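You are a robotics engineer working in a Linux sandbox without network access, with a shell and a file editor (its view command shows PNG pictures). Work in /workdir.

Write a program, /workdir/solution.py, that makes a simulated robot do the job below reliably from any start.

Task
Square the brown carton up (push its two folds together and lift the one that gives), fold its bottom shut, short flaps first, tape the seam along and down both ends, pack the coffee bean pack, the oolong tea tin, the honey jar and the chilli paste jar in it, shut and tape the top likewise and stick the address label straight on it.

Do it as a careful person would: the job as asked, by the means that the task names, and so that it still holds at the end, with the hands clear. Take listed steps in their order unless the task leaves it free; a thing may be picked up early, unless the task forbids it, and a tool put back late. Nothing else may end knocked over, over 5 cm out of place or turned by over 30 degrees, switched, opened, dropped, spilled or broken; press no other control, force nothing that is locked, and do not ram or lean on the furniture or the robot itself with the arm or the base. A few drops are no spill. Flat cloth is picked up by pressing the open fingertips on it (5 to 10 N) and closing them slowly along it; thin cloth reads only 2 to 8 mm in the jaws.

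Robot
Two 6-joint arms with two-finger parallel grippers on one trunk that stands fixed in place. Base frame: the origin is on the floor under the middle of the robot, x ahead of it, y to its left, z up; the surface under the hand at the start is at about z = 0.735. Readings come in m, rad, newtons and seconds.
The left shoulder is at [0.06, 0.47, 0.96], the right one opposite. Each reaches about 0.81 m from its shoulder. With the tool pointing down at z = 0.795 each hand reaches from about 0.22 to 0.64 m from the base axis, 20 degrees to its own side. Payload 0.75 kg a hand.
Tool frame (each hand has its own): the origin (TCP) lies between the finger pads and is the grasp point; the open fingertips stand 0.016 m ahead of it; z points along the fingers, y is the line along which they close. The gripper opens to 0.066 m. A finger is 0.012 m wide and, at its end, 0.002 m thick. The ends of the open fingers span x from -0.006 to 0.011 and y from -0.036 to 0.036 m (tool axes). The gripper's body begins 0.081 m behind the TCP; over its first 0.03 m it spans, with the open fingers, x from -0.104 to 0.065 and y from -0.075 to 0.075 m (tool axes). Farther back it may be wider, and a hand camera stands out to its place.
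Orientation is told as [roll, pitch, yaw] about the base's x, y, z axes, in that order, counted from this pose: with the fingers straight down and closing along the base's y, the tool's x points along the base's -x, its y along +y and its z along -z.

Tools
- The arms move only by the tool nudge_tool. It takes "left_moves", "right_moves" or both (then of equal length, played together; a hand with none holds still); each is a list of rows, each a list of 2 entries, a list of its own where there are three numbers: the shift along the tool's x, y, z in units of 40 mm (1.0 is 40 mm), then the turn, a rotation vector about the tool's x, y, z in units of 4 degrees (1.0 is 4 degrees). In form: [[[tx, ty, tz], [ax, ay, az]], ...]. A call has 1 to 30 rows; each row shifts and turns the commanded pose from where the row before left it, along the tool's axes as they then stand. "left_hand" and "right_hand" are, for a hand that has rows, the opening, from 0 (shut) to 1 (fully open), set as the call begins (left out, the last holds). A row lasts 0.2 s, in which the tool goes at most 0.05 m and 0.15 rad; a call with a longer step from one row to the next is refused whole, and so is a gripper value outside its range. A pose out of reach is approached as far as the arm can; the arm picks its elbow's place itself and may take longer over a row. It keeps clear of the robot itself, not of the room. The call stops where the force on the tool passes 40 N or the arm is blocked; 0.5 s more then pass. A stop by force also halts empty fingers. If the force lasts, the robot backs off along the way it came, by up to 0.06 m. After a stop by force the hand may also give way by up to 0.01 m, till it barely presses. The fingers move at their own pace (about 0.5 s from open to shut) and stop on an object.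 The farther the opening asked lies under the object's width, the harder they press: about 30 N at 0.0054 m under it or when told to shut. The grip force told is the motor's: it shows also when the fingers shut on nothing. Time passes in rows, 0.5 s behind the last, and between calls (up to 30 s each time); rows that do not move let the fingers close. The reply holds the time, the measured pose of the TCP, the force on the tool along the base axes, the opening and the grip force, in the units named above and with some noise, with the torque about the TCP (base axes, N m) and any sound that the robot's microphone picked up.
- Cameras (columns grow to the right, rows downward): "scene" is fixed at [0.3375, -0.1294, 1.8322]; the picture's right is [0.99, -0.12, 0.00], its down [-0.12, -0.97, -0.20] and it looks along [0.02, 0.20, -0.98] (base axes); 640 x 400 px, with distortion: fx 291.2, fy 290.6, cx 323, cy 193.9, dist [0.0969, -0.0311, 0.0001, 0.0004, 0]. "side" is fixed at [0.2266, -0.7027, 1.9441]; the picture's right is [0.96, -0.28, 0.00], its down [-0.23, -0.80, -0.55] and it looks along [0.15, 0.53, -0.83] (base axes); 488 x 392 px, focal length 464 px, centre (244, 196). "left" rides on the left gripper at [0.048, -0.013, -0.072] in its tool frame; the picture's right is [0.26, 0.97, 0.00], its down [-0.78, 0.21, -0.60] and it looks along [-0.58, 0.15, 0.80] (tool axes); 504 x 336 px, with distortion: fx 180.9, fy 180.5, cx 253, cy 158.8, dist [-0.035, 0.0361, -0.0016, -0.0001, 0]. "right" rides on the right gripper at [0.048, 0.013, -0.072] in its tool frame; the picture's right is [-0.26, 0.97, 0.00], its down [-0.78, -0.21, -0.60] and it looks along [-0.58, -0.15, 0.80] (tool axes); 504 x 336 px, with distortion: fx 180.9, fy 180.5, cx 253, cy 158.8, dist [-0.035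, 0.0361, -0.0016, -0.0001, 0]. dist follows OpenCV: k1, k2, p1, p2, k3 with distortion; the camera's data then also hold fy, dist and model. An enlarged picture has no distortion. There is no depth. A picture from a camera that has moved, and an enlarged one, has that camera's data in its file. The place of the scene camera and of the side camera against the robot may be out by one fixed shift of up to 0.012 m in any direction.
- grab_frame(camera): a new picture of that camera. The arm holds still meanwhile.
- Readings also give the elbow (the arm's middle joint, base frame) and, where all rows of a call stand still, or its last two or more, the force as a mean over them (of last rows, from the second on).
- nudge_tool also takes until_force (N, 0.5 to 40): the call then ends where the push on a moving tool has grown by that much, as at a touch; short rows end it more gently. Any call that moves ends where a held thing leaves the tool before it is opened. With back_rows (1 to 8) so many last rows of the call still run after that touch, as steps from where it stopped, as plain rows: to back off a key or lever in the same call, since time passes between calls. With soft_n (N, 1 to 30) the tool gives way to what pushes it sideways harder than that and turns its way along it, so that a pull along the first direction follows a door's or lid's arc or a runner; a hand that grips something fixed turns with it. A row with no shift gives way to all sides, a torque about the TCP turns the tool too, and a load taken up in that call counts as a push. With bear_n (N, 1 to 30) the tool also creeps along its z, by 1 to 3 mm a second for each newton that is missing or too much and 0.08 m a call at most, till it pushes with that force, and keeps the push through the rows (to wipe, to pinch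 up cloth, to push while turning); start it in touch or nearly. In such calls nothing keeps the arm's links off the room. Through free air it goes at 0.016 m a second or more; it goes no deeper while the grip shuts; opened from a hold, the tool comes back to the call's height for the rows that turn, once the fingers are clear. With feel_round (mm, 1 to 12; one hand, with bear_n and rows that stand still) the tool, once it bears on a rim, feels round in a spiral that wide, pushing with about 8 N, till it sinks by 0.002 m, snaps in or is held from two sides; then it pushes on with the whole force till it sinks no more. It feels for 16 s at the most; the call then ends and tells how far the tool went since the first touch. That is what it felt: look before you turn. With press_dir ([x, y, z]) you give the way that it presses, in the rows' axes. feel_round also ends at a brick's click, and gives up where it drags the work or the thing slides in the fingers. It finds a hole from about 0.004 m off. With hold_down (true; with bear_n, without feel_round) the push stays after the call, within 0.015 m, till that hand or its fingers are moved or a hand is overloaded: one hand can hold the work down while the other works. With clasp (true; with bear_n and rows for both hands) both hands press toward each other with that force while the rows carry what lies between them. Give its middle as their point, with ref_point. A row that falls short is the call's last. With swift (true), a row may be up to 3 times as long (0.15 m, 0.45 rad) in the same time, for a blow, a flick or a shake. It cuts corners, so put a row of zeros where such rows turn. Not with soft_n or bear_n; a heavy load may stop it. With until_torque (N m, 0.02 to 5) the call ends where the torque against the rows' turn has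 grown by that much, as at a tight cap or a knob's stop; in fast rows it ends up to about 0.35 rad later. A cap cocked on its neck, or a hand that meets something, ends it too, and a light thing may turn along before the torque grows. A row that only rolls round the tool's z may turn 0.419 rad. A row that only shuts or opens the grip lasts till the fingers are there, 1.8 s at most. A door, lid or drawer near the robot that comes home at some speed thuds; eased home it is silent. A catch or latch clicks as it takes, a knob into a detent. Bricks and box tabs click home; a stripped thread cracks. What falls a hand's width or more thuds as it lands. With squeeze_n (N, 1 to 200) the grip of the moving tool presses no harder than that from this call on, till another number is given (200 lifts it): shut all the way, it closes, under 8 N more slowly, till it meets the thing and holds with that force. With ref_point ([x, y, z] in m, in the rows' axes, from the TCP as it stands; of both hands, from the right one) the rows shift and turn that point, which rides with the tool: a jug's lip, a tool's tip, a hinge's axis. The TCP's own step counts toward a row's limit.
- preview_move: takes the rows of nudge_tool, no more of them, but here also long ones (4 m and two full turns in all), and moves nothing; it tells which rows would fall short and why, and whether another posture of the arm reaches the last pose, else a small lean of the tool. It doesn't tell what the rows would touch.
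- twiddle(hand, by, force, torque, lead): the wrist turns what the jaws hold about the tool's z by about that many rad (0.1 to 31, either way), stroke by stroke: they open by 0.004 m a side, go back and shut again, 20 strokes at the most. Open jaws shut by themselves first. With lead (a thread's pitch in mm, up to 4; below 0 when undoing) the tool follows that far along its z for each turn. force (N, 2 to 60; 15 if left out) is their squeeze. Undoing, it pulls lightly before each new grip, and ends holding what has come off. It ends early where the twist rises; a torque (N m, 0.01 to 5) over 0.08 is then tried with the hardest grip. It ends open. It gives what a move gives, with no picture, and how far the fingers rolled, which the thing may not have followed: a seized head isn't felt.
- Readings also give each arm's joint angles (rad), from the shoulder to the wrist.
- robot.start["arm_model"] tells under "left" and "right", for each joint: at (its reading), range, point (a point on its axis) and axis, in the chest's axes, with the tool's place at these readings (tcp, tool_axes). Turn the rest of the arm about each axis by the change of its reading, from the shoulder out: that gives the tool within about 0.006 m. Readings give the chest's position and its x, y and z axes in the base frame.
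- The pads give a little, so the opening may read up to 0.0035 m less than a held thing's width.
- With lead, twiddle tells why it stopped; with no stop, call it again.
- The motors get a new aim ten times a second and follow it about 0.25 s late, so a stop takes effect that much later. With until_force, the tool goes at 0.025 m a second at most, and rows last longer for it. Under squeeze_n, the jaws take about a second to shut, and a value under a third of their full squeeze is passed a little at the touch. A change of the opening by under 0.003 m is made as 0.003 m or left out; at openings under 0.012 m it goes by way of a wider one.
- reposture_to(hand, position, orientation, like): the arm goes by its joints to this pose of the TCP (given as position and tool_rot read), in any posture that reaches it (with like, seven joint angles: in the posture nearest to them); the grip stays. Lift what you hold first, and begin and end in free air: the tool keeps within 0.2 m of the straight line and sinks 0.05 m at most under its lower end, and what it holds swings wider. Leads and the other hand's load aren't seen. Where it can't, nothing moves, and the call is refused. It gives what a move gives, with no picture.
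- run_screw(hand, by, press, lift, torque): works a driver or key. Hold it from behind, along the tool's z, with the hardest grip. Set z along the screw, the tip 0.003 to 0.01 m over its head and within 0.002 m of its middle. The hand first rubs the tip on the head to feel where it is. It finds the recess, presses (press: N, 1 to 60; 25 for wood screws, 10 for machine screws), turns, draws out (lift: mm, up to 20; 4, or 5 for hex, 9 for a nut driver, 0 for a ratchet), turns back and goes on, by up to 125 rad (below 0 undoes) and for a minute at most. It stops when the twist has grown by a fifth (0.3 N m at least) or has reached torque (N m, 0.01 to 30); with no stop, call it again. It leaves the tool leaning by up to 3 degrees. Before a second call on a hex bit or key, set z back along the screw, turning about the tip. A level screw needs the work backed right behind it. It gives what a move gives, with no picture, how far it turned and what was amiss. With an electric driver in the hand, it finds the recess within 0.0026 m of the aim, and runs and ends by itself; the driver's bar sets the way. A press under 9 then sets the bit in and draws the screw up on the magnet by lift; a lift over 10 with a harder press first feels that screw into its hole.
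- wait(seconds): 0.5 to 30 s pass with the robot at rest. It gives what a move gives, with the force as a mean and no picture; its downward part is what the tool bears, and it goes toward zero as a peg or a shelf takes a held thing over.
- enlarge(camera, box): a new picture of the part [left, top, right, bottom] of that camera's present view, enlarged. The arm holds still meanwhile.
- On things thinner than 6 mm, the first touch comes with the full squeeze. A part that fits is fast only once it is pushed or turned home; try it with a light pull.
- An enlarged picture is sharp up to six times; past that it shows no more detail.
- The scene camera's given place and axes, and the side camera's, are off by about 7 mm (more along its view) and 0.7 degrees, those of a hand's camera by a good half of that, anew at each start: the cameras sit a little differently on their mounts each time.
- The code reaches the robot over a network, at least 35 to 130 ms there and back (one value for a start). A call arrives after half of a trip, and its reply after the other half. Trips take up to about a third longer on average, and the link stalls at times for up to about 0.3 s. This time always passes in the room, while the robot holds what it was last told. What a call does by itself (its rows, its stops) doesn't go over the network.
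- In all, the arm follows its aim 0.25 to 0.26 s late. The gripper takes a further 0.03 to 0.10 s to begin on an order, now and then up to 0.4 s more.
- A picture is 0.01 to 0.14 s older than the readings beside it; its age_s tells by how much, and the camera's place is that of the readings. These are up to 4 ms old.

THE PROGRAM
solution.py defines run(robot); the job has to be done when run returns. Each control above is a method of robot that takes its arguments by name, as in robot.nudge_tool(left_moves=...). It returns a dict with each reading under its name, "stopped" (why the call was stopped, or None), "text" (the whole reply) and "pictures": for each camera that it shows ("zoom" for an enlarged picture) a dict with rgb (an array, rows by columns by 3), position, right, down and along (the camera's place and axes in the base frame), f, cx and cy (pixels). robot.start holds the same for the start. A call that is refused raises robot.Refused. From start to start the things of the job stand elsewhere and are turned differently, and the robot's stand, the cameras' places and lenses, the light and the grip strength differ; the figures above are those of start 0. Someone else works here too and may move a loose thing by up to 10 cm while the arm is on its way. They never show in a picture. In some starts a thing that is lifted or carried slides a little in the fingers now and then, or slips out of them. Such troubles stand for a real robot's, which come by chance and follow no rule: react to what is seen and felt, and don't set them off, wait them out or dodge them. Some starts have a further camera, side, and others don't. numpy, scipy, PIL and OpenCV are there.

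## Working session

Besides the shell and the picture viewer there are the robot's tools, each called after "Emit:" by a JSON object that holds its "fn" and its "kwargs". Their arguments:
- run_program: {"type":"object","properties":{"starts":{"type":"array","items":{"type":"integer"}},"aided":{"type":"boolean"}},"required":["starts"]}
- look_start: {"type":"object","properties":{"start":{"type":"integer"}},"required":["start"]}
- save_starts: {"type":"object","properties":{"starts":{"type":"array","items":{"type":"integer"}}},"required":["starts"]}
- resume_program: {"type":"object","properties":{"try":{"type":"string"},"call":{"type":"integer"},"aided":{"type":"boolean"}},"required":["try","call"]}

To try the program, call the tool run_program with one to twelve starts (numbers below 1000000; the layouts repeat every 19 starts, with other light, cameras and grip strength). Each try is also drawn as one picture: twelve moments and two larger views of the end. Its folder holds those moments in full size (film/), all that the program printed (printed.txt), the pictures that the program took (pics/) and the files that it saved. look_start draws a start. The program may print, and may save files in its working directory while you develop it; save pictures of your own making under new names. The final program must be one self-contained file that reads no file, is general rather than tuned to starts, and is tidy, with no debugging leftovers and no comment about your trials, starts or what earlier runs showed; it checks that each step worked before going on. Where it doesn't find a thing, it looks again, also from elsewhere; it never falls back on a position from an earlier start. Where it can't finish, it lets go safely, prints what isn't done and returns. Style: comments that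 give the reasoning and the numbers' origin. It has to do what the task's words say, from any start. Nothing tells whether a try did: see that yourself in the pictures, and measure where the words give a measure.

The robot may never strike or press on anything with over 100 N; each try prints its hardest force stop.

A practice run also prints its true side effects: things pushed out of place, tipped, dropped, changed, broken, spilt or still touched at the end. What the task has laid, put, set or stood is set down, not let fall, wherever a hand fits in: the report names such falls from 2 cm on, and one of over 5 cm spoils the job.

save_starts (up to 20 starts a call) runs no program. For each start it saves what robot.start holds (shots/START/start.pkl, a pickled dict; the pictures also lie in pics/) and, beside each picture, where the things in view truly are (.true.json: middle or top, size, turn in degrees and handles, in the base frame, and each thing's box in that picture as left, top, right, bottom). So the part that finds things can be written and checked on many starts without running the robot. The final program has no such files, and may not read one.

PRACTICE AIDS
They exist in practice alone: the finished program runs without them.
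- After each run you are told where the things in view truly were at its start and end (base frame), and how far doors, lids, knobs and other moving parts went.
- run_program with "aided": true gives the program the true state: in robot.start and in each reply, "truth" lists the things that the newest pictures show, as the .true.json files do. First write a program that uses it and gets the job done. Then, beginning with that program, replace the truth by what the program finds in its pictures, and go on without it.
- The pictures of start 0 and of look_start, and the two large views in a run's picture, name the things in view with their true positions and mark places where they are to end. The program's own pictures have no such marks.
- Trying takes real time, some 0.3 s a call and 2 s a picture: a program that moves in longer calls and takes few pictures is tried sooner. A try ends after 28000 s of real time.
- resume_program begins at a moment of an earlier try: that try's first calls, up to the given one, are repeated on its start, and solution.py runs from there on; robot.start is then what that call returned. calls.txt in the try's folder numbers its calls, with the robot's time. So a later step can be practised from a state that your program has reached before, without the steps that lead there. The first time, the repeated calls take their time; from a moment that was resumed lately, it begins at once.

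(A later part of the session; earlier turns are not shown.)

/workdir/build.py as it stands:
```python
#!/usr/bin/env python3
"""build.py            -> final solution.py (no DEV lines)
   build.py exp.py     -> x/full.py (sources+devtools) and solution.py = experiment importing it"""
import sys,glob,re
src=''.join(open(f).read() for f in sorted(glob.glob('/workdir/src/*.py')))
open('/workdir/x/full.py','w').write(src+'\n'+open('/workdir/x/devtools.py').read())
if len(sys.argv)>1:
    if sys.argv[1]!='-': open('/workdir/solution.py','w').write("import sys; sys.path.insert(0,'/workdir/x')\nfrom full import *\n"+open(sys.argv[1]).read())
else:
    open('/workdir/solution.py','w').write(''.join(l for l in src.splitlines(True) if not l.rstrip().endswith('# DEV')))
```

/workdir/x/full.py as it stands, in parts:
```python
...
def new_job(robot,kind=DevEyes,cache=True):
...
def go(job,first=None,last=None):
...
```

```bash
cd /workdir; sed -n '/    def make_room/,/def line_up/p' src/d_steps.py; sed -n '90,400p' runs/123_start141/calls.txt | awk '{printf "%s:%s:%s ", $1,$2,substr($4,1,1)}' | cut -c1-2200; ls runs/123_start141/pics/*zoom.png | xargs -n1 basename | tr -d 'zom_.png' | tr '\n' ' '
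```

```text
    def make_room(self, good):
        """Slides the flat or barely opened carton, under two fingertips, to where both hands fit at its folds.

        It is left where it is if the merit of squaring it there is `good` or more."""
        rig, eyes, skew = self.rig, self.eyes, self.seen().skew
        fold = Y * FLAT[1] - Z * FLAT[2], np.eye(3)
        folds = np.array([[x, y, 0, 0] for x in np.linspace(-FLAT[0], FLAT[0], 26) for y in (-FLAT[1], FLAT[1])])
        hands = np.concatenate([balls_at(pose, hand_balls(MAX_OPENING)) for along in ALONG for stop in ((2, 0.006), (30, -0.008))
                                for pose in at_folds(fold, (0, along, 1), *stop).values()])

        def merit(flat):
            at = compose(flat, fold)
            if skew < 83:
                return self.room_to_open(at, skew, 0.7)
            # The squeeze drags the carton about 8 mm away from the robot, and leaves its wall at 17 degrees.
            first = rig.best(SQUEEZES, partial(squeezing, at), ("carton", "table"), MAX_OPENING, 0.7)[0]
            return min(first, self.room_to_open(shifted(at, X * 0.008), 73, min(first, 0.7))) if first > 0 else first

        def gaps(flats, balls):
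            return rig.room.gaps(np.array([balls_at(flat, balls) for flat in flats]), ("carton", "table"))

        def fit(flats):
            return np.minimum(gaps(flats, hands).reshape(len(flats), len(ALONG), -1).min(2).max(1), 0.012)

        def target(flat):
            changes = np.array(list(product(np.arange(-4, 6) * 0.015, np.arange(-4, 6) * 0.01, np.arange(-6, 7) * 3 * DEG)))
            flats = [nudged(flat, change) for change in changes]
            x, yaw = flat[0][0] + changes[:, 0], heading(flat[1][:, 0]) + changes[:, 2]
            # On its way the carton must come no nearer to its neighbours than it is, or than 5 mm.
            room = min(gaps([flat], folds).min(), 0.005)
            brush = np.min([gaps([nudged(flat, change * t) for change in changes], folds).min(1) - room for t in (0.2, 0.4, 0.7, 1)], axis=0)
            worth = (fit(flats) + 3 * np.minimum(brush, 0) - np.abs(np.clip(x, max(0.365, eyes.corner[0] + 0.1), 0.47) - x)
                     - 0.03 * (np.hypot(*changes.T[:2]) + np.abs(x - 0.45) / 2) - 0.005 * (np.abs(changes[:, 2]) + np.abs(yaw)))
            # That is a quick guess. The best places by it are tried with the whole move, and the arms' reach.
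            best = -np.inf, flat
            for index in np.argsort(-worth)[:40]:
                if best[0] < worth[index] + 0.0084:
                    best = max(best, (worth[index] + 0.012 * min(merit(flats[index]), 0.7), flats[index]), key=lambda pair: pair[0])
                    if os.environ.get('TARGET'): P('     ', np.round(changes[index] * [1000, 1000, 1 / DEG]), round(worth[index] * 1000, 1), round(merit(flats[index]), 2))  # DEV
            return best[1]

        def routes_of(_, option):
            dip, rolls = option
            flat, over = eyes.carton.flat(), 0.035 + 0.15 * np.cos(skew * DEG)
            stops = [(flat, over, 0), (flat, 0.006, 0), (flat, -0.001, 3), (to, -0.001, 3), (to, over, 0)]
            return {hand: [rig.pressing(hand, tip_at(BASE, aimed(-55 * side, dip, roll), place(pose, vec(-0.03, 0.15 * side, up + 0.005 - 0.002 * side))), -Z * force)
                           for pose, up, force in stops] for (hand, side), roll in zip(SIDE.items(), rolls)}

        for _ in range(3):
            flat, skew = self.seen().flat(), self.seen().skew
            P('   FIT', fit([flat]), round(merit(flat), 2))  # DEV
            if merit(flat) > good and (flat[0][0] > 0.355 or skew < 83):
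                return
            to = target(flat)
            if max(apart(flat, to)) < 0.001:
                return
            P('   SLIDE', np.round((to[0] - flat[0]) * 1000), round((heading(to[1][:, 0]) - heading(flat[1][:, 0])) / DEG), fit([to]))  # DEV
            # The fingertips grip the card only while they stand within 24 degrees of upright.
            _, _, routes = self.begin("carton", list(product((82, 72), ROLLS)), routes_of, "slide the flat carton", 0, ("table",))
            self.play(routes, 1, 2, step=0.012)
            self.play(routes, 2, 4, step=0.005)
            self.play(routes, 4, step=0.012)
            eyes.expect_lying(compose(to, fold), skew)

    def square(self):
        """Does what is left of squaring up: a skew of over 83 degrees is still flat, and over 55 still low."""
        if self.seen().skew > 83:
            self.make_room(0.55)
        if self.seen().skew > 83:
            self.squeeze(next(self.heights))
            self.park(*HANDS)
        if 55 < self.seen().skew < 83:
            self.make_room(0.1)
        if self.seen().skew < 83:
            self.open_out()

    def squeeze(self, higher):
        """Pushes the folds together and lifts the right one, which gives. That leaves the walls at about 17 degrees.

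        The card is 3.5 mm thick, so the fingertips' heights are felt on the table first. The right one goes `higher`."""
        rig, eyes = self.rig, self.eyes
        raised = {hand: 0.0 for hand in HANDS}

        def hands(option, *stop):
            return {hand: shifted(pose, Z * raised[hand]) for hand, pose in at_folds(eyes.carton.left_fold(), option, *stop).items()}

        def routes_of(_, option):
            routes = squeezing(eyes.carton.left_fold(), option)
            return {hand: [shifted(pose, Z * raised[hand]) for pose in route] for hand, route in routes.items()}

        _, option, _ = self.begin("carton", SQUEEZES, routes_of, "squeeze the folds", MAX_OPENING, ("table",))
        points = {"left": LEFT_CORNER, "right": inner_tip(option[2])}

        def span():
            return norm(np.subtract(*(place(rig.pose(hand), points[hand]) for hand in HANDS)))

        def told():  # DEV
            return round(span() * 1000, 1), *[np.round(rig.miss(hand, points[hand]) * 1000, 1) for hand in HANDS], *[np.round(rig.force(hand)) for hand in HANDS]  # DEV

        # Feel for the table beside both folds; the right fingertip's place is 7.8 mm over it.
        rig.move(hands(option, 2, 0.007, 0.012), step=0.015)
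        rig.settle(*HANDS)
        touch = hands(option, 2, 0.006)
        touch["right"] = shifted(touch["right"], -Z * 0.0078)
        rig.move({hand: shifted(pose, -Z * 0.004) for hand, pose in touch.items()}, step=0.005)
        for hand, more in (("left", 0.0005), ("right", higher)):
            raised[hand] = np.clip(place(rig.pose(hand), points[hand])[2] - place(touch[hand], points[hand])[2], -0.003, 0.003) + more
        rig.move(hands(option, 2, 0.003), step=0.005)
        for hand in HANDS:
            rig.settle(hand, point=points[hand], within=vec(0.002, 0.0015, 0.0006), rounds=8)
        P('   SET', np.round([raised[hand] * 1000 for hand in HANDS], 1), *told())  # DEV
        # Close in on the folds, 0.372 m apart. Then push 5 mm harder each time, with the right fingertip lifting, till
        # the span shrinks by more than the card gives. Under 0.361 m a fingertip has slid over; 27 N are all it should take.
        rig.swivel({hand: -eyes.carton.top[1][:, 1] * side * 0.01 for hand, side in SIDE.items()})
        flat = span()
        P('   FLAT', *told())  # DEV
        if DRY: flat = 0.37  # DEV
        push, opened = 0.007, False
        while not opened and flat > 0.361 and push < 0.04 and abs(rig.force("right")[1]) < 27:
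            push += 0.005
            raised["left"] += 0.001 + np.clip((rig.force("left")[2] - 6) / 3000, -0.002, 0.005)
            try:
                for angle in (8, 20):
                    rig.move(hands(option, angle, -push), step=0.008)
            except Stop:
                break
            P('   PUSH', round(push * 1000), round(raised["left"] * 1000, 1), *told())  # DEV
            opened = flat - span() > 0.0023
            if DRY: opened, flat = True, span() + 0.005  # DEV
        self.eyes.note("20")  # DEV
        raised["left"] = 0.0
        if opened and flat - span() < 0.02:
            routes = routes_of(None, option)
            self.play(routes, 3, 7, step=0.006)
            self.eyes.note("60")  # DEV
            self.play(routes, 7, step=0.008)
            eyes.expect_lying(eyes.carton.left_fold(), 70)
        else:
            rig.move(by_hand([hands(option, *stop) for stop in ((12, -0.008), (1, -0.005), (2, 0.006), (2, 0.008, 0.05))]), step=0.006)

    def openings(self, fold, skew):
        """The ways of opening the carton out that are worth trying, those that end near the work place first."""
        walls = np.array([[x, y + np.cos(angle * DEG) * r, np.sin(angle * DEG) * r, 0.012] for y, angle in ((0, 43), (-0.22, 100))
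                          for x in np.linspace(-0.13, 0.13, 10) for r in np.linspace(0.03, 0.155, 7)])

        def is_free(shift):
            there = shifted(fold, Y * (0.004 - shift))
            return there[0][1] > 0.03 and self.rig.room.gaps(balls_at(there, walls), ("carton", "table")).min() > 0

        wanted = fold[0][1] - 0.11 - self.work_place()[0][1]
        shifts = sorted(filter(is_free, np.arange(0, 0.125, 0.015)), key=lambda s: abs(s - wanted)) or [0.06]
        return [Opening(fold, np.clip(90 - skew, 10, 80), shift, steep, late, along, *right)
                for steep, late in ((42, 1), (28, 1), (28, 3.5)) for shift in shifts for along in ALONG
                for right in ((1, 20, 12), (1, 20, 25), (1, 28, 25), (1, 22, 0), (-1, 22, 25))]

    def room_to_open(self, fold, skew, enough):
        options = [way for way in self.openings(fold, skew) if way.pitch == 12 or way.tilt == 28]
        return self.rig.best(options, lambda way: way.routes(self.rig), ("carton", "table"), MAX_OPENING, enough)[0]

    def open_out(self):
        """Raises the walls with both hands, and then bends them past upright with the right one."""
        rig, eyes = self.rig, self.eyes
        _, way, routes = self.begin("carton", lambda: self.openings(eyes.carton.left_fold(), eyes.carton.skew),
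                                    lambda _, way: way.routes(rig), "open the carton out", MAX_OPENING, ("table",))
        self.play(routes, 1, 2, step=0.012, opening={"right": FORK})
        rig.settle(*HANDS, point=LEFT_CORNER, within=0.001)
        self.eyes.note("42")  # DEV
        self.play(routes, 2, 10, step=0.006)
        rig.move({"right": routes["right"][10]}, step=0.003, opening={"right": MAX_OPENING})
        self.eyes.note("42")  # DEV
        rig.move({"left": routes["left"][10:]}, step=0.012)
        eyes.expect_lying(way.fold_at(), -5)
        self.park("left")
        self.eyes.note("alone")  # DEV
        if DRY: rig.miss = lambda *_: vec(0, 0, 1)  # DEV
        # The upright walls bear the right hand well over its goal. If it has sunk to that, it has lost the fold.
        if rig.miss("right")[2] < 0.005:
            rig.move({"right": shifted(rig.goal("right"), Z * 0.06)})
            eyes.expect_lying(way.fold_at(), 65)
            return
        rig.move({"right": routes["right"][11:15]}, step=0.006)
        if DRY: del rig.miss  # DEV
        # The carton may have slid ahead of the hand, which goes on till it is as low as walls at 133 degrees let it.
        more = 0.0
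        while rig.pose("right")[0][2] > way.alone(rig, 133, 0)[0][2] and more < 0.04:
            if DRY: break  # DEV
            more += 0.007
            rig.move({"right": way.alone(rig, 135, 3, more)}, step=0.005)
        P('   MORE', more, round((rig.pose("right")[0][2] - way.alone(rig, 135, 0)[0][2]) * 1000, 1))  # DEV
        self.eyes.note("137")  # DEV
        rig.move({"right": way.back(rig, more)}, step=0.007)
        eyes.expect_lying(shifted(way.fold_at(), Y * (more + 0.01)), 3)

    def line_up(self):
90:172.1:n 91:175.5:n 92:177.1:n 93:178.2:w 94:178.3:g 95:181.7:n 96:182.8:w 97:182.8:g 98:186.1:n 99:208.5:e 100:208.6:e 101:208.7:e 102:208.8:e 103:208.8:e 104:208.9:e 105:209.0:e 106:209.1:e 107:209.2:e 108:209.3:e 109:215.6:e 110:221.2:n 111:225.2:n 112:230.2:n 113:230.3:e 114:231.7:n 115:232.9:n 116:236.9:n 117:238.5:n 118:239.7:n 119:240.9:n 120:240.9:e 121:245.9:n 122:247.1:n 123:253.8:n 124:255.8:n 125:257.0:n 126:260.2:n 127:261.4:n 128:261.4:e 129:262.8:n 130:263.8:n 131:265.0:n 132:266.0:n 133:266.9:n 134:267.9:n 135:269.5:n 136:270.7:n 137:271.7:n 138:272.7:n 139:274.1:n 140:275.6:n 141:277.0:n 142:278.4:n 143:279.8:n 144:281.4:n 145:282.8:n 146:284.1:n 147:285.5:n 148:286.9:n 149:288.3:n 150:289.7:n 151:291.1:n 152:296.1:n 153:300.1:n 154:305.1:n 155:305.2:e 156:309.2:n 157:313.8:n 158:318.8:n 159:318.9:e 160:320.3:n 161:321.2:n 162:322.2:n 163:323.4:n 164:328.4:n 165:330.0:n 166:331.4:n 167:332.6:n 168:332.7:e 169:341.6:n 170:342.8:n 171:342.9:e 172:344.4:n 173:346.2:n 174:347.8:n 175:349.0:n 176:350.2:n 177:350.3:e 178:356.0:n 179:362.0:n 180:363.2:n 181:363.2:e 182:364.6:n 183:365.6:n 184:366.8:n 185:368.8:n 186:370.4:n 187:371.6:n 188:372.8:n 189:372.9:e 190:375.8:n 191:376.9:n 192:379.1:n 193:380.7:n 194:382.9:n 195:383.0:e 196:384.5:n 197:386.1:n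 198:387.1:n 199:388.1:n 200:389.1:n 201:390.1:n 202:391.5:n 203:392.7:n 204:394.1:n 205:395.5:n 206:397.0:w 207:402.6:n 208:403.8:n 209:407.8:n 210:414.4:n 211:415.9:n 212:416.0:e 213:421.7:n 214:428.4:n 215:429.7:n 216:436.4:n 217:437.6:n 218:437.7:e 219:439.1:n 220:440.1:n 221:441.1:n 222:442.2:n 223:444.2:n 224:445.9:n 225:447.0:n 226:448.4:n 227:448.4:e 228:453.4:n 229:454.6:n 230:454.7:e 231:456.3:n 232:458.1:n 233:459.7:n 234:460.9:n 235:462.1:n 236:462.2:e 237:472.3:n 238:473.6:n 239:474.8:n 240:474.9:e 241:476.4:n 242:478.2:n 243:479.8:n 244:481.2:n 245:482.4:n 246:482.5:e 247:485.5:n 248:487.1:n 249:489.2:n 250:489.3:e 251:490.7:n 252:491.7:n 253:492.6:n 254:493.9:n 255:495.5:n 256:496.7:n 257:497.9:n 258:499.3:n 259:500.5:n 260:501.9:n 261:503.3:n 262:504.9:w 263:510.3:n 264:511.9:n 265:515.9:n 266:522.6:n 267:524.2:n 268:524.2:e 269:530.8:n 270:537.4:n 271:538.8:n 272:545.4:n 273:546.6:n 27
004 005 006 007 008 009 010 011 012 013 122 124 125 126 127 128 129 130 131 132 133 138 146 156 186 190 200 204 210 215 223 230 248 255 264 268 274 278 285 289 308 315 324 327 335 342 372 377 389 394 406 
```

View /workdir/runs/123_start141/film.png

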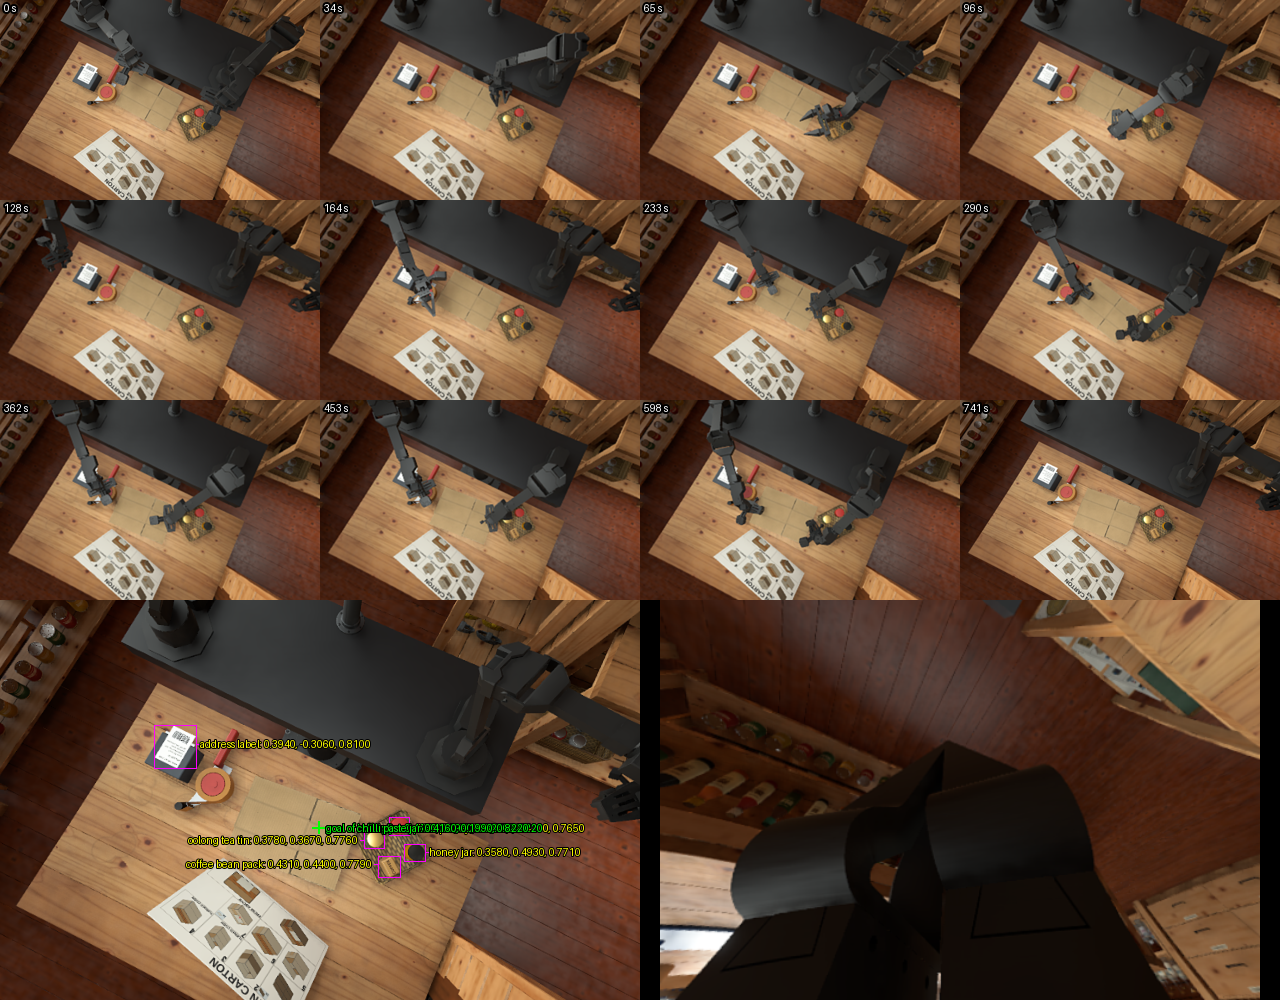

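View /workdir/runs/123_start145/film.png

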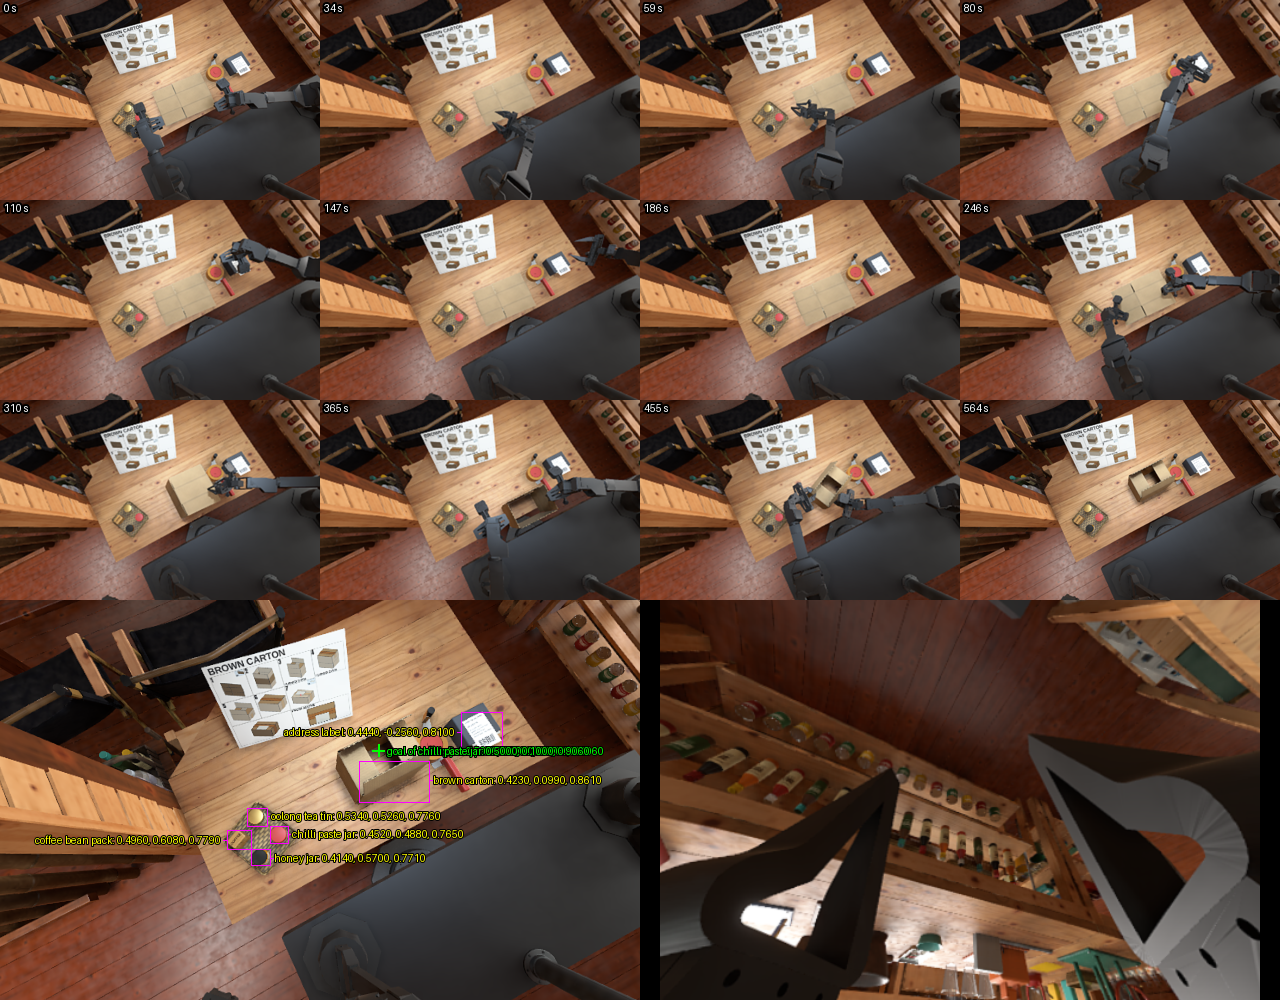

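```bash
cd /workdir; cat e1.py; cat > e3.py <<'E'
def run(robot):
    job=new_job(robot)
    go(job,'ready','long1')
E
sed -n '/^def new_job/,/^def resume/p;/^def go/,$p' x/devtools.py | head -70; ./build.py e3.py; python3 -m py_compile x/full.py solution.py && echo ok
```

```text
def run(robot):
    job=new_job(robot); go(job,None,os.environ.get('LAST'))
def new_job(robot,kind=DevEyes,cache=True):
    if DRY:
        rig=Rig(Counted(robot)); eyes=DryEyes(rig); job=eyes.job=Job(rig,eyes); rig.check_hold=lambda:None
        rig.room.things,eyes.at,eyes.corner,eyes.carton=pickle.load(open(f'/workdir/x/lay/{robot.number%19}.pkl','rb')); mixed(robot.number,rig,eyes); eyes.enter('carton',eyes.at.pop('carton')); job.gun_home=eyes.at['gun']; job.park(*HANDS); return job
    rig=Rig(Counted(robot)); eyes=kind(rig); job=eyes.job=Job(rig,eyes); c=eyes.cameras
    f='/workdir/x/cache/%s.pkl'%'_'.join('%.4f'%v for v in c.given.pose[0])
    if cache and os.path.exists(f):
        c.scene_error,c.mount_error,arms=pickle.load(open(f,'rb'))
        for h in HANDS: rig.arms[h].offset,rig.arms[h].base=arms[h]
        rig.room.put("all", BASE, (vec(0.6, 0, 0.78), vec(0.6, 1, 0.05)), (vec(0.8, 0, 0.87), vec(0.17, 0.8, 0.17)),(vec(0.8, 0.8, 1), vec(0.31, 0.29, 1)))
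        job.park(*HANDS); rig.room.remove('all'); eyes.take_stock(); job.gun_home=eyes.at['gun']
    else:
        job.get_ready()
        out=(c.scene_error,c.mount_error,{h:(rig.arms[h].offset,rig.arms[h].base) for h in HANDS})
        try: pickle.dump(out,open(f,'wb'))
        except OSError: pickle.dump(out,open('cache_'+os.path.basename(f),'wb'))
    if robot.start.get('truth'): fit_frame(eyes)
    eyes.stage('ready'); return job
def resume(robot,run,name,kind=None):
def go(job,first=None,last=None):
    names='ready square up1 carry1 short1 long1 tape1a turn1 tape1b gun1 lay up2 carry2 splay coffee oolong honey chilli unsplay short2 long2 tape2a turn2 tape2b gun2 back label smooth'.split()
    steps=[(n,*s[1:]) for n,s in zip(names,job.steps(),strict=True)]
    for name,*step in steps[names.index(first) if first else 1:names.index(last)+1 if last else None]:
        job.eyes.step=name; P('STEP',name)
        try: job.attempt(name,*step)
        except Exception as e:
            if not isinstance(e,Trouble): P(traceback.format_exc()); DRY and traceback.print_exc()
            P('TROUBLE',name,e); job.eyes.note('trouble')
            if DRY: print('TROUBLE',name,e)
            return False
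        job.eyes.stage(name)
    job.park(*HANDS); job.eyes.note('end'); P('DONE'); return True
class Fake:
    "kinematic stand-in for dry runs of experiments"
    Refused=type('Refused',(Exception,),{})
    def __init__(s,start):
        s.number=start; s.start=pickle.load(open(f'/workdir/shots/{start%19}/start.pkl','rb')); s.start.pop('truth',0)
        s.r=dict(s.start); s.r['text']=''; s.r['stopped']=None; s.rows=0
    def _go(s,**kw):
        for h in HANDS:
            s.r[h+'_joint angles']=np.insert(Fake.rig.arms[h].goal,2,0); s.r[h+'_position']=forward(h,Fake.rig.arms[h].goal)[0]
            if h+'_hand' in kw: s.r[h+'_width']=kw[h+'_hand']*MAX_OPENING
        s.rows+=max(len(kw.get('left_moves',[])),len(kw.get('right_moves',[])))+3; s.r['time']=s.rows*.2
        return dict(s.r)
    nudge_tool=reposture_to=wait=_go
_init=Rig.__init__
def _init2(s,*a): _init(s,*a); Fake.rig=s
Rig.__init__=_init2
_track=Arm.track
def _track2(s,poses,start):
    out=_track(s,poses,start)
    if out is None and sys._getframe(1).f_code.co_name=='move':
        for i,p in enumerate(poses):
            q=s.solve(p,start)
            if q is None or slack(q)<.04 or np.abs(q-start).max()>.7: P('TRACK FAIL',s.hand,i,len(poses),p[0],'z',p[1][:,2],'q',q,'from',start); break
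            start=q
    return out
Arm.track=_track2
_choose=Rig.choose
def explain(s,options,routes_of,what,skip,opening):
    best=None; reach={}
    for o in options:
        routes=routes_of(o); sk=tuple(skip)+tuple(routes); ms={h:s.merit(h,r,sk,opening) for h,r in routes.items()}; m=min(v[0] for v in ms.values())
        m-=.01*sum(not postures(h,p) for h,r in routes.items() for p in r)
        if best is None or m>best[0]: best=m,o,routes,ms,sk
    m,o,routes,ms,sk=best; out=f'WHY {what} {m:.2f} {o[1:] if isinstance(o,Opening) else o}'.replace('np.float64','')
    for hand,(mm,tr) in ms.items():
        if tr is None: out+=f' | {hand} no track '+str([round(max(map(slack,postures(hand,p)),default=-9),2) for p in routes[hand]])
        elif mm<1:
            B=np.array([s.arms[hand].balls(q,s.width(hand) if opening is None else opening) for q in tr]); g={n:s.room.gaps(B,[k for k in s.room.things if k!=n]) for n in s.room.things if n not in sk}
ok
```

```bash
cd /workdir; sed -i "s/go(job,'ready','long1')/go(job,None,'long1')/" e3.py; ./build.py e3.py; python3 -m py_compile x/full.py solution.py && echo ok
```

```text
ok
```

Emit:
{"fn": "run_program", "kwargs": {"starts": [141,145], "aided": true}}

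```text
start 141: the program ran to its end; ended at 561 s after 284 calls; force stops 0; side effects: none; picture: runs/124_start141/film.png
truly, at the start (base frame, m): brown carton middle [0.372, 0.176, 0.737], turned -92.0 degrees; coffee bean pack middle [0.43, 0.433, 0.779], turned -127.0 degrees; brown carton inside top [0.328, 0.178, 0.813], turned -92.0 degrees; oolong tea tin middle [0.375, 0.362, 0.776], turned -127.0 degrees; honey jar middle [0.359, 0.488, 0.771], turned -127.0 degrees; chilli paste jar middle [0.304, 0.417, 0.765], turned -127.0 degrees; address label middle [0.394, -0.306, 0.81], turned -90.0 degrees; brown carton back bottom flap middle [0.277, 0.03, 0.746], turned to 0.0 degrees (shut 90.0, open 0.0); brown carton back wall middle [0.366, 0.027, 0.746], turned to 178.0 degrees (shut 90.0, open 0.0); brown carton back top flap middle [0.454, 0.023, 0.746], turned to 0.0 degrees (shut 90.0, open 0.0); brown carton front bottom flap middle [0.283, 0.18, 0.737], turned to 0.0 degrees (shut 90.0, open 0.0); red tape gun middle [0.409, -0.165, 0.764], turned 0.0 degrees; flat produce tray middle [0.367, 0.425, 0.742], turned -127.0 degrees; brown carton left bottom flap middle [0.289, 0.215, 0.743], turned to 0.0 degrees (shut 90.0, open 0.0); brown carton left wall middle [0.374, 0.211, 0.743], turned to 2.0 degrees (shut 90.0, open 0.0); brown carton front top flap middle [0.461, 0.172, 0.737], turned to 0.0 degrees (shut 90.0, open 0.0)
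truly, at the end (base frame, m): brown carton middle [0.323, 0.044, 0.861], turned -88.0 degrees; coffee bean pack middle [0.43, 0.433, 0.779], turned -127.0 degrees; brown carton inside top [0.399, 0.046, 0.906], turned -88.0 degrees; oolong tea tin middle [0.375, 0.362, 0.776], turned -127.0 degrees; honey jar middle [0.359, 0.488, 0.771], turned -127.0 degrees; chilli paste jar middle [0.304, 0.417, 0.765], turned -127.0 degrees; address label middle [0.394, -0.306, 0.81], turned -90.0 degrees
truly, parts that move: brown carton back bottom flap turns from 90 (shut) to 0 (open) degrees: 0 at the start, -0.3 to 90.3 on the way, 44.7 at the end; brown carton back wall turns from 90 (shut) to 0 (open) degrees: 178 at the start, 45 to 178 on the way, 90.7 at the end; brown carton back top flap turns from 90 (shut) to 0 (open) degrees: 0 at the start, 0 to 1.1 on the way, 1.1 at the end; brown carton front bottom flap turns from 90 (shut) to 0 (open) degrees: 0 at the start, -0.1 to 90.3 on the way, 51.8 at the end; brown carton left bottom flap turns from 90 (shut) to 0 (open) degrees: 0 at the start, -1.7 to 91.3 on the way, 87.6 at the end; brown carton left wall turns from 90 (shut) to 0 (open) degrees: 2 at the start, 2 to 135 on the way, 89.3 at the end; brown carton front top flap turns from 90 (shut) to 0 (open) degrees: 0 at the start, -1 to 2.7 on the way, 1.7 at the end; brown carton left top flap turns from 90 (shut) to 0 (open) degrees: 0 at the start, 0 to 0 on the way, 0 at the end

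start 145: the program ran to its end; ended at 517 s after 266 calls; force stops 0; side effects: none; picture: runs/124_start145/film.png
truly, at the start (base frame, m): brown carton middle [0.436, 0.242, 0.737], turned -95.0 degrees; coffee bean pack middle [0.496, 0.608, 0.779], turned -66.0 degrees; brown carton inside top [0.391, 0.245, 0.813], turned -95.0 degrees; oolong tea tin middle [0.534, 0.526, 0.776], turned -66.0 degrees; honey jar middle [0.414, 0.57, 0.771], turned -66.0 degrees; chilli paste jar middle [0.452, 0.488, 0.765], turned -66.0 degrees; address label middle [0.444, -0.256, 0.81], turned -90.0 degrees; brown carton back bottom flap middle [0.335, 0.1, 0.746], turned to 0.0 degrees (shut 90.0, open 0.0); brown carton back wall middle [0.423, 0.092, 0.746], turned to 178.0 degrees (shut 90.0, open 0.0); red tape gun middle [0.448, -0.112, 0.764], turned 0.0 degrees; brown carton left bottom flap middle [0.354, 0.284, 0.743], turned to 0.0 degrees (shut 90.0, open 0.0); brown carton back top flap middle [0.512, 0.085, 0.746], turned to 0.0 degrees (shut 90.0, open 0.0); brown carton front bottom flap middle [0.347, 0.249, 0.737], turned to 0.0 degrees (shut 90.0, open 0.0); flat produce tray middle [0.474, 0.548, 0.742], turned -66.0 degrees; brown carton left wall middle [0.439, 0.277, 0.743], turned to 2.0 degrees (shut 90.0, open 0.0); brown carton left top flap middle [0.523, 0.27, 0.743], turned to 0.0 degrees (shut 90.0, open 0.0)
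truly, at the end (base frame, m): brown carton middle [0.328, 0.097, 0.861], turned -89.0 degrees; coffee bean pack middle [0.496, 0.608, 0.779], turned -66.0 degrees; brown carton inside top [0.405, 0.098, 0.906], turned -89.0 degrees; oolong tea tin middle [0.534, 0.526, 0.776], turned -66.0 degrees; honey jar middle [0.414, 0.57, 0.771], turned -66.0 degrees; chilli paste jar middle [0.452, 0.488, 0.765], turned -66.0 degrees; address label middle [0.444, -0.256, 0.81], turned -90.0 degrees
truly, parts that move: brown carton back bottom flap turns from 90 (shut) to 0 (open) degrees: 0 at the start, -0.3 to 90.3 on the way, 45.2 at the end; brown carton back wall turns from 90 (shut) to 0 (open) degrees: 178 at the start, 45 to 178 on the way, 91 at the end; brown carton left bottom flap turns from 90 (shut) to 0 (open) degrees: 0 at the start, -12 to 90.6 on the way, 87.8 at the end; brown carton back top flap turns from 90 (shut) to 0 (open) degrees: 0 at the start, 0 to 1.8 on the way, 0.1 at the end; brown carton front bottom flap turns from 90 (shut) to 0 (open) degrees: 0 at the start, -0.1 to 90.3 on the way, 51.9 at the end; brown carton left wall turns from 90 (shut) to 0 (open) degrees: 2 at the start, 2 to 135 on the way, 89 at the end; brown carton left top flap turns from 90 (shut) to 0 (open) degrees: 0 at the start, -0.6 to 0 on the way, -0.6 at the end; brown carton front top flap turns from 90 (shut) to 0 (open) degrees: 0 at the start, -0.5 to 1.7 on the way, 1.7 at the end
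```

```bash
cd /workdir; for s in 141 145; do echo == $s; grep -v "STOCK\|CHOICE park\|LOOK still" runs/124_start$s/log.txt | cut -c1-190 | head -75; done
```

```text
== 141
   CAL 6051 [60, 60, 41, 60, 60, 60, 50, 60, 60, 31, 60, 60, 54, 47, 50, 60, 60, 58, 60, 60, 60, 60] 10 0.42 [2. 6. 4.] [-0.16 -0.36 -0.9 ]
   CAL 6051 [60, 60, 60, 60, 60, 60, 60, 60, 60, 60, 60, 60, 60, 60, 60, 60, 60, 60, 60, 60, 60, 60] 10 0.46 [1. 8. 4.] [-0.27 -0.43 -0.89]
FRAME [-0.323   0.0019 -0.0023] res [ 0. -1.  0. -1. -0.  1. -0.  1.  0.  1. -0. -1.]
CK ready 109 t 186.3 MB 317 cpu 39
STEP square
   CARTON #110  [0.29] [0.321 0.1   0.741] yaw -3.1 tilt 90 skew 88 up [0 0 0 0] low [0 0 0 0] no truth
   FIT [-0.0076] -0.4
   SLIDE [-15. -20.   0.] 12 [0.0109]
   CHOICE slide the flat carton 1.0 (82, (-1, -1))
   CARTON #123  [0.21, 0.14, 0.12, 0.16, 0.3, 0.21] [0.31  0.073 0.741] yaw 8.5 tilt 90 skew 88 up [0 0 0 0] low [0 0 0 0] err [1 1 0 0 0 0 0 0]
   FIT [0.0054] 0.08
   CHOICE squeeze the folds 0.93 (0.09, -0.03, 1)
   SET [-0.1 -1.5] 378.3 [-1.7 -0.3  0.1] [-0.7 -0.5 -0.1] [ 2. -1. -3.] [-2. -4. -0.]
   FLAT 368.0 [ 1.5  5.4 -0.2] [ 4.7 -5.  -0.2] [ 3.  7. -1.] [ 1. -7.  1.]
   PUSH 12 -1.1 364.6 [-2.7  4.7  0.5] [  8.4 -16.5  -6.8] [-11.  15.  19.] [  1. -15.  -1.]
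   > #143 20: [0.318 0.071 0.759] yaw 9.9 tilt 91 skew 74 up [0 0 0 0] low [0 0 0 0] [-2  4  1] [  9 -16  -8] [0.0651, 0.066]
   > #145 60: [0.314 0.022 0.804] yaw 8.9 tilt 90 skew 31 up [0 0 0 0] low [0 0 0 0] [ 0  5 -4] [ 5 -4  3] [0.066, 0.066]
   CARTON #149  [0.33, 0.12, 0.14, 0.31, 0.33, 0.33] [0.316 0.074 0.758] yaw 8.3 tilt 90 skew 75 up [0 0 0 0] low [0 0 0 0] no truth
   FIT [0.002] 0.16
   CHOICE open the carton out 0.16 ((15.456), (0.12), (28.0), (3.5), (-0.03), (1.0), (20.0), (12.0))
   > #160 42: [0.317 0.074 0.758] yaw 8.0 tilt 90 skew 75 up [0 0 0 0] low [0 0 0 0] [ 1 -1  0] [-1  0 -1] [0.066, 0.0399]
   > #164 42: [0.306 0.044 0.812] yaw 7.2 tilt 90 skew -11 up [0 0 2 0] low [0 0 0 0] [-1  4 -4] [ 6  6 14] [0.066, 0.066]
   > #168 alone: [0.306 0.044 0.812] yaw 7.1 tilt 90 skew -11 up [0 0 0 0] low [0 0 0 0] [-2 -1  0] [ 5  6 14] [0.066, 0.066]
   MORE 0.0 1.6
   > #170 137: [0.301 0.089 0.792] yaw 7.2 tilt 90 skew -45 up [0 1 0 0] low [0 0 0 0] [-2  0  1] [5 2 9] [0.066, 0.0657]
   CARTON #172  [0.34, 0.34, 0.26, 0.15, 0.11, 0.19] [0.306 0.021 0.812] yaw 7.0 tilt 90 skew 10 up [0 0 0 0] low [0 0 0 0] err [-1  1  0  1  0 -1  0  0]
   CHOICE open the carton out 1.0 ((79.852), (0.0), (42.0), (1.0), (0.0), (1.0), (20.0), (12.0))
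   > #182 42: [0.307 0.02  0.812] yaw 7.3 tilt 90 skew 9 up [0 0 1 0] low [0 0 0 0] [0 0 1] [-1  0 -1] [0.066, 0.0396]
   > #185 42: [0.302 0.052 0.811] yaw 6.9 tilt 90 skew -15 up [0 0 1 0] low [0 0 0 0] [0 3 0] [ 4  6 13] [0.066, 0.066]
   > #188 alone: [0.302 0.052 0.811] yaw 6.9 tilt 90 skew -15 up [0 1 0 0] low [0 0 0 0] [-5  0  1] [ 4  6 13] [0.066, 0.066]
   MORE 0.0 0.4
   > #190 137: [0.298 0.096 0.792] yaw 7.0 tilt 90 skew -45 up [0 1 0 0] low [0 0 0 0] [-5  0  1] [ 3 -1  8] [0.066, 0.066]
   CARTON #192  [0.32, 0.32, 0.19, 0.11, 0.09, 0.12] [0.304 0.033 0.813] yaw 7.0 tilt 90 skew 5 up [0 0 0 0] low [0 0 0 0] err [-1  1  0  1  0 -1  0  0]
CK square 192 t 392.1 MB 317 cpu 72
STEP up1
   CHOICE move the carton 0.13 (55, (1, 1))
   CARTON #200  [0.37, 0.28] [0.403 0.045 0.813] yaw 0.4 tilt 90 skew 9 up [0 0 0 0] low [0 0 0 0] err [ 0  1  0  1 -2 -1 -1  0]
   CHOICE stand the carton up 1.0 (35, 0.3, 0)
   > #211 pinched: [0.408 0.046 0.813] yaw 0.2 tilt 91 skew 1 up [1 1 1 0] low [0 0 0 0] [ 0  2 -1] [1 2 2] [0.0024, 0.0024]
   > #213 air: [0.3   0.041 0.923] yaw -1.0 tilt 1 skew -1 up [ 1  1  0 -1] low [0 0 0 0] [ 0  1 -3] [-1  0 -2] [0.0024, 0.0024]
   CARTON #221  [0.29, 0.06, 0.29] [0.304 0.047 0.912] yaw -1.0 tilt 0 skew 2 up [ 3 -3  0  0] low [0 0 0 0] err [ 2  2  0  0  3 -4  0  1]
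CK up1 221 t 448.8 MB 317 cpu 77
STEP carry1
   CHOICE carry the carton 1.0 (-20, (1, 1))
   CARTON #237  [0.28, 0.17] [0.4   0.042 0.912] yaw 0.6 tilt 0 skew -1 up [ 2 -3  0  1] low [0 0 0 0] err [ 2  2  0  0  3 -4  0  1]
CK carry1 237 t 470.8 MB 317 cpu 78
STEP short1
   CHOICE fold the short flaps 1.0 (1, 1)
   CARTON #249  [0.26, 0.24] [0.399 0.042 0.912] yaw 0.7 tilt 0 skew -0 up [ 3 -3 47 44] low [0 0 0 0] err [ 2  1  0  0  3 -4  2  1]
CK short1 249 t 491.4 MB 317 cpu 79
STEP long1
   CHOICE take the far flap 1.0 (45, 1)
   > #258 forked: [0.397 0.042 0.912] yaw 0.3 tilt 0 skew 3 up [ 0  0 78 92] low [0 0 0 0] [0 0 5] [-1  3  6] [0.0027, 0.0]
   > #261 right off: [0.397 0.042 0.913] yaw 0.3 tilt 1 skew 3 up [36  0 87 88] low [1 0 0 0] [-2 -1  1] [0 1 2] [0.0033, 0.0]
   CHOICE fold the near flap 1.0 (50, 40, -1)
   > #267 near shut: [0.4   0.044 0.914] yaw 0.9 tilt 1 skew 1 up [37 90 90 90] low [1 0 0 0] [0 3 3] [-2  6 23] [0.003, 0.0]
   CHOICE fold the far flap 1.0 (-110, -1)
   > #277 far shut: [0.402 0.043 0.912] yaw 0.9 tilt 0 skew 2 up [90 90 90 90] low [0 2 0 0] [ 2 -2 11] [ 1  6 22] [0.0, 0.0]
   CARTON #281  [0.29, 0.29] [0.402 0.042 0.912] yaw 1.6 tilt 0 skew 1 up [44 50 73 82] low [0 0 0 0] err [  0   1   0   0   0  -2 -15  -5]
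CK long1 281 t 549.9 MB 317 cpu 81
   > #284 end: ? [0 3 4] [-5 -2  3] [0.0, 0.0]
DONE
== 145
   CAL 5009 [38, 56, 25, 36, 60, 60, 35, 60, 60, 25, 60, 60, 60, 18, 60, 60, 60, 39, 60, 60, 60, 60] 10 0.41 [-7. -3. -1.] [-0.28 -0.81  1.51]
   CAL 5009 [60, 60, 60, 60, 60, 60, 60, 60, 60, 60, 60, 60, 60, 60, 60, 60, 60, 60, 60, 60, 60, 60] 10 0.45 [-7. -2. -1.] [-0.32 -0.82  1.48]
FRAME [ 0.1983 -0.0023 -0.0031] res [-0. -0. -0.  1. -0.  1.  1.  0.  0. -1.  0. -1.]
CK ready 109 t 186.5 MB 304 cpu 39
STEP square
   CARTON #110  [0.31] [0.376 0.17  0.741] yaw -4.5 tilt 90 skew 88 up [0 0 0 0] low [0 0 0 0] no truth
   FIT [0.012] 1.0
   CHOICE squeeze the folds 1.0 (0.03, -0.03, 1)
   SET [ 1.  -1.5] 377.8 [0.9 0.5 0.4] [-1.1  0.8  0.4] [ 3.  0. -2.] [ 0.  0. -3.]
   FLAT 364.8 [3.  5.4 0.9] [ 4.7 -1.7  4.7] [ 4.  5. -4.] [ 0. -5. -2.]
   PUSH 12 -0.0 341.3 [ 0.3 -1.2  1.6] [0.8 0.2 1.8] [-3.  1.  2.] [-0.  0. -3.]
   > #126 20: [0.376 0.159 0.742] yaw -4.9 tilt 90 skew 88 up [0 0 0 0] low [0 0 0 0] [ 0 -1  2] [1 0 2] [0.0659, 0.0659]
   CARTON #130  [0.31] [0.375 0.158 0.741] yaw -4.6 tilt 90 skew 88 up [0 0 0 0] low [0 0 0 0] no truth
   FIT [0.012] 1.0
   CHOICE squeeze the folds 1.0 (0.03, -0.03, 1)
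   SET [ 0.6 -2.7] 378.0 [0.6 0.1 1.1] [-1.2  0.2  0.5] [ 0. -0. -2.] [ 4.  4. -3.]
   FLAT 367.2 [4.1 4.9 1.3] [ 2.8 -4.3 -0.1] [ 0.  5. -2.] [ 2. -2. -1.]
   PUSH 12 -0.4 366.7 [5.3 9.8 1.4] [  7.2 -16.1 -11.8] [-5. 13. 11.] [ -1. -15.  -2.]
   PUSH 17 2.3 364.0 [ 6.9 14.8 -0.4] [  8.4 -18.1  -8.7] [ 1. 15. -2.] [ -2. -15.  -2.]
   > #146 20: [0.388 0.16  0.759] yaw -3.0 tilt 90 skew 75 up [0 0 0 0] low [0 0 0 0] [ 7 14 -1] [  9 -18 -10] [0.0659, 0.0662]
   > #148 60: [0.388 0.168 0.804] yaw -3.6 tilt 90 skew 32 up [0 0 0 0] low [0 0 0 0] [ 4  8 -2] [ 4 -3  2] [0.0659, 0.0659]
   CARTON #152  [0.33, 0.16, 0.15, 0.31, 0.33, 0.33] [0.382 0.159 0.759] yaw -4.5 tilt 90 skew 74 up [0 0 0 0] low [0 0 0 0] no truth
   FIT [0.012] 1.0
   CHOICE open the carton out 1.0 ((15.691), (0.12), (42.0), (1.0), (-0.03), (1.0), (28.0), (25.0))
   > #160 42: [0.382 0.16  0.76 ] yaw -4.6 tilt 90 skew 74 up [0 0 0 0] low [0 0 0 0] [ 0  0 -1] [ 1 -1 -1] [0.0659, 0.04]
   > #164 42: [0.384 0.131 0.811] yaw -4.9 tilt 93 skew -16 up [0 3 2 0] low [0 0 0 0] [2 1 1] [ 3  8 17] [0.0659, 0.0659]
   > #167 alone: [0.384 0.131 0.811] yaw -4.9 tilt 93 skew -16 up [0 3 0 0] low [0 0 0 0] [ 1 -2  0] [ 3  7 17] [0.0659, 0.0659]
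   MORE 0.0 2.3
   > #169 137: [0.389 0.183 0.792] yaw -4.6 tilt 90 skew -45 up [0 1 0 0] low [0 0 0 0] [0 0 1] [ 4  3 13] [0.0659, 0.0653]
   CARTON #171  [0.36, 0.37, 0.28, 0.16, 0.11, 0.2] [0.382 0.115 0.813] yaw -4.0 tilt 90 skew 6 up [0 0 0 0] low [0 0 0 0] err [ 0  1  0 -1  0 -1  0  0]
CK square 171 t 344.6 MB 304 cpu 47
STEP up1
   CHOICE move the carton 1.0 (55, (1, 1))
   CARTON #181  [0.37, 0.37] [0.4   0.112 0.812] yaw -0.6 tilt 90 skew 9 up [0 0 0 0] low [0 0 0 0] err [ 1  1  0  0 -2 -1 -1  0]
   CHOICE stand the carton up 0.83 (35, 0.3, -12)
   > #192 pinched: [0.405 0.112 0.814] yaw -1.3 tilt 91 skew 0 up [ 1  1  1 -1] low [0 0 0 0] [0 1 0] [ 0  0 -1] [0.0024, 0.0024]
   > #194 air: [0.302 0.1   0.924] yaw 0.0 tilt 2 skew 0 up [  1   1 -11 -11] low [0 0 0 0] [-1  2 -1] [ 1  2 -2] [0.0024, 0.0024]
   CARTON #201  [0.19, 0.05, 0.19] [0.306 0.105 0.912] yaw -0.4 tilt 0 skew 5 up [  5 -26   0  -3] low [0 0 0 0] !! err [  0   3   0   1   4 -28   1  -2]
CK up1 201 t 403.2 MB 304 cpu 52
STEP carry1
   CHOICE carry the carton 1.0 (-20, (1, 1))
   CARTON #216  [0.3, 0.09] [0.399 0.1   0.912] yaw 0.7 tilt 0 skew -1 up [-1  1 -1 -3] low [0 0 0 0] err [-2  2  0  0 -1 -1  0 -3]
CK carry1 216 t 423.9 MB 304 cpu 53
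STEP short1
   CHOICE fold the short flaps 1.0 (1, 1)
   CARTON #228  [0.3, 0.28] [0.399 0.099 0.912] yaw 0.5 tilt 0 skew 0 up [ 0  0 47 46] low [0 0 0 0] err [-2  1  0  0  0 -1  2  1]
CK short1 228 t 444.5 MB 304 cpu 55
STEP long1
   CHOICE take the far flap 1.0 (45, 1)
   > #239 forked: [0.4   0.098 0.912] yaw -0.2 tilt 0 skew 2 up [ 0  1 75 96] low [ 0  0 -1  0] [4 1 5] [0 2 3] [0.0024, 0.0]
   > #242 right off: [0.401 0.098 0.913] yaw -0.1 tilt 1 skew 3 up [35  0 85 96] low [ 0  0 -1  0] [ 3 -1  1] [1 2 1] [0.003, 0.0]
   CHOICE fold the near flap 1.0 (50, 50, -1)
   > #248 near shut: [0.402 0.098 0.914] yaw -0.1 tilt 1 skew 1 up [36 90 90 90] low [ 0  1 -1  0] [3 1 3] [ 2  5 22] [0.0027, 0.0]
   CHOICE fold the far flap 1.0 (-110, -1)
   > #259 far shut: [0.404 0.097 0.912] yaw 0.2 tilt 0 skew 1 up [90 90 90 90] low [ 0  1 -1  0] [ 4 -2 11] [ 5  4 22] [0.0, 0.0]
   CARTON #263  [0.25, 0.29] [0.402 0.097 0.912] yaw 1.2 tilt 0 skew 2 up [45 51 74 83] low [0 0 0 0] err [  0   1   0   1   0  -1 -14  -4]
CK long1 263 t 506.4 MB 304 cpu 56
   > #266 end: ? [-1  2  1] [-8 -1 -2] [0.0, 0.0]
DONE
```

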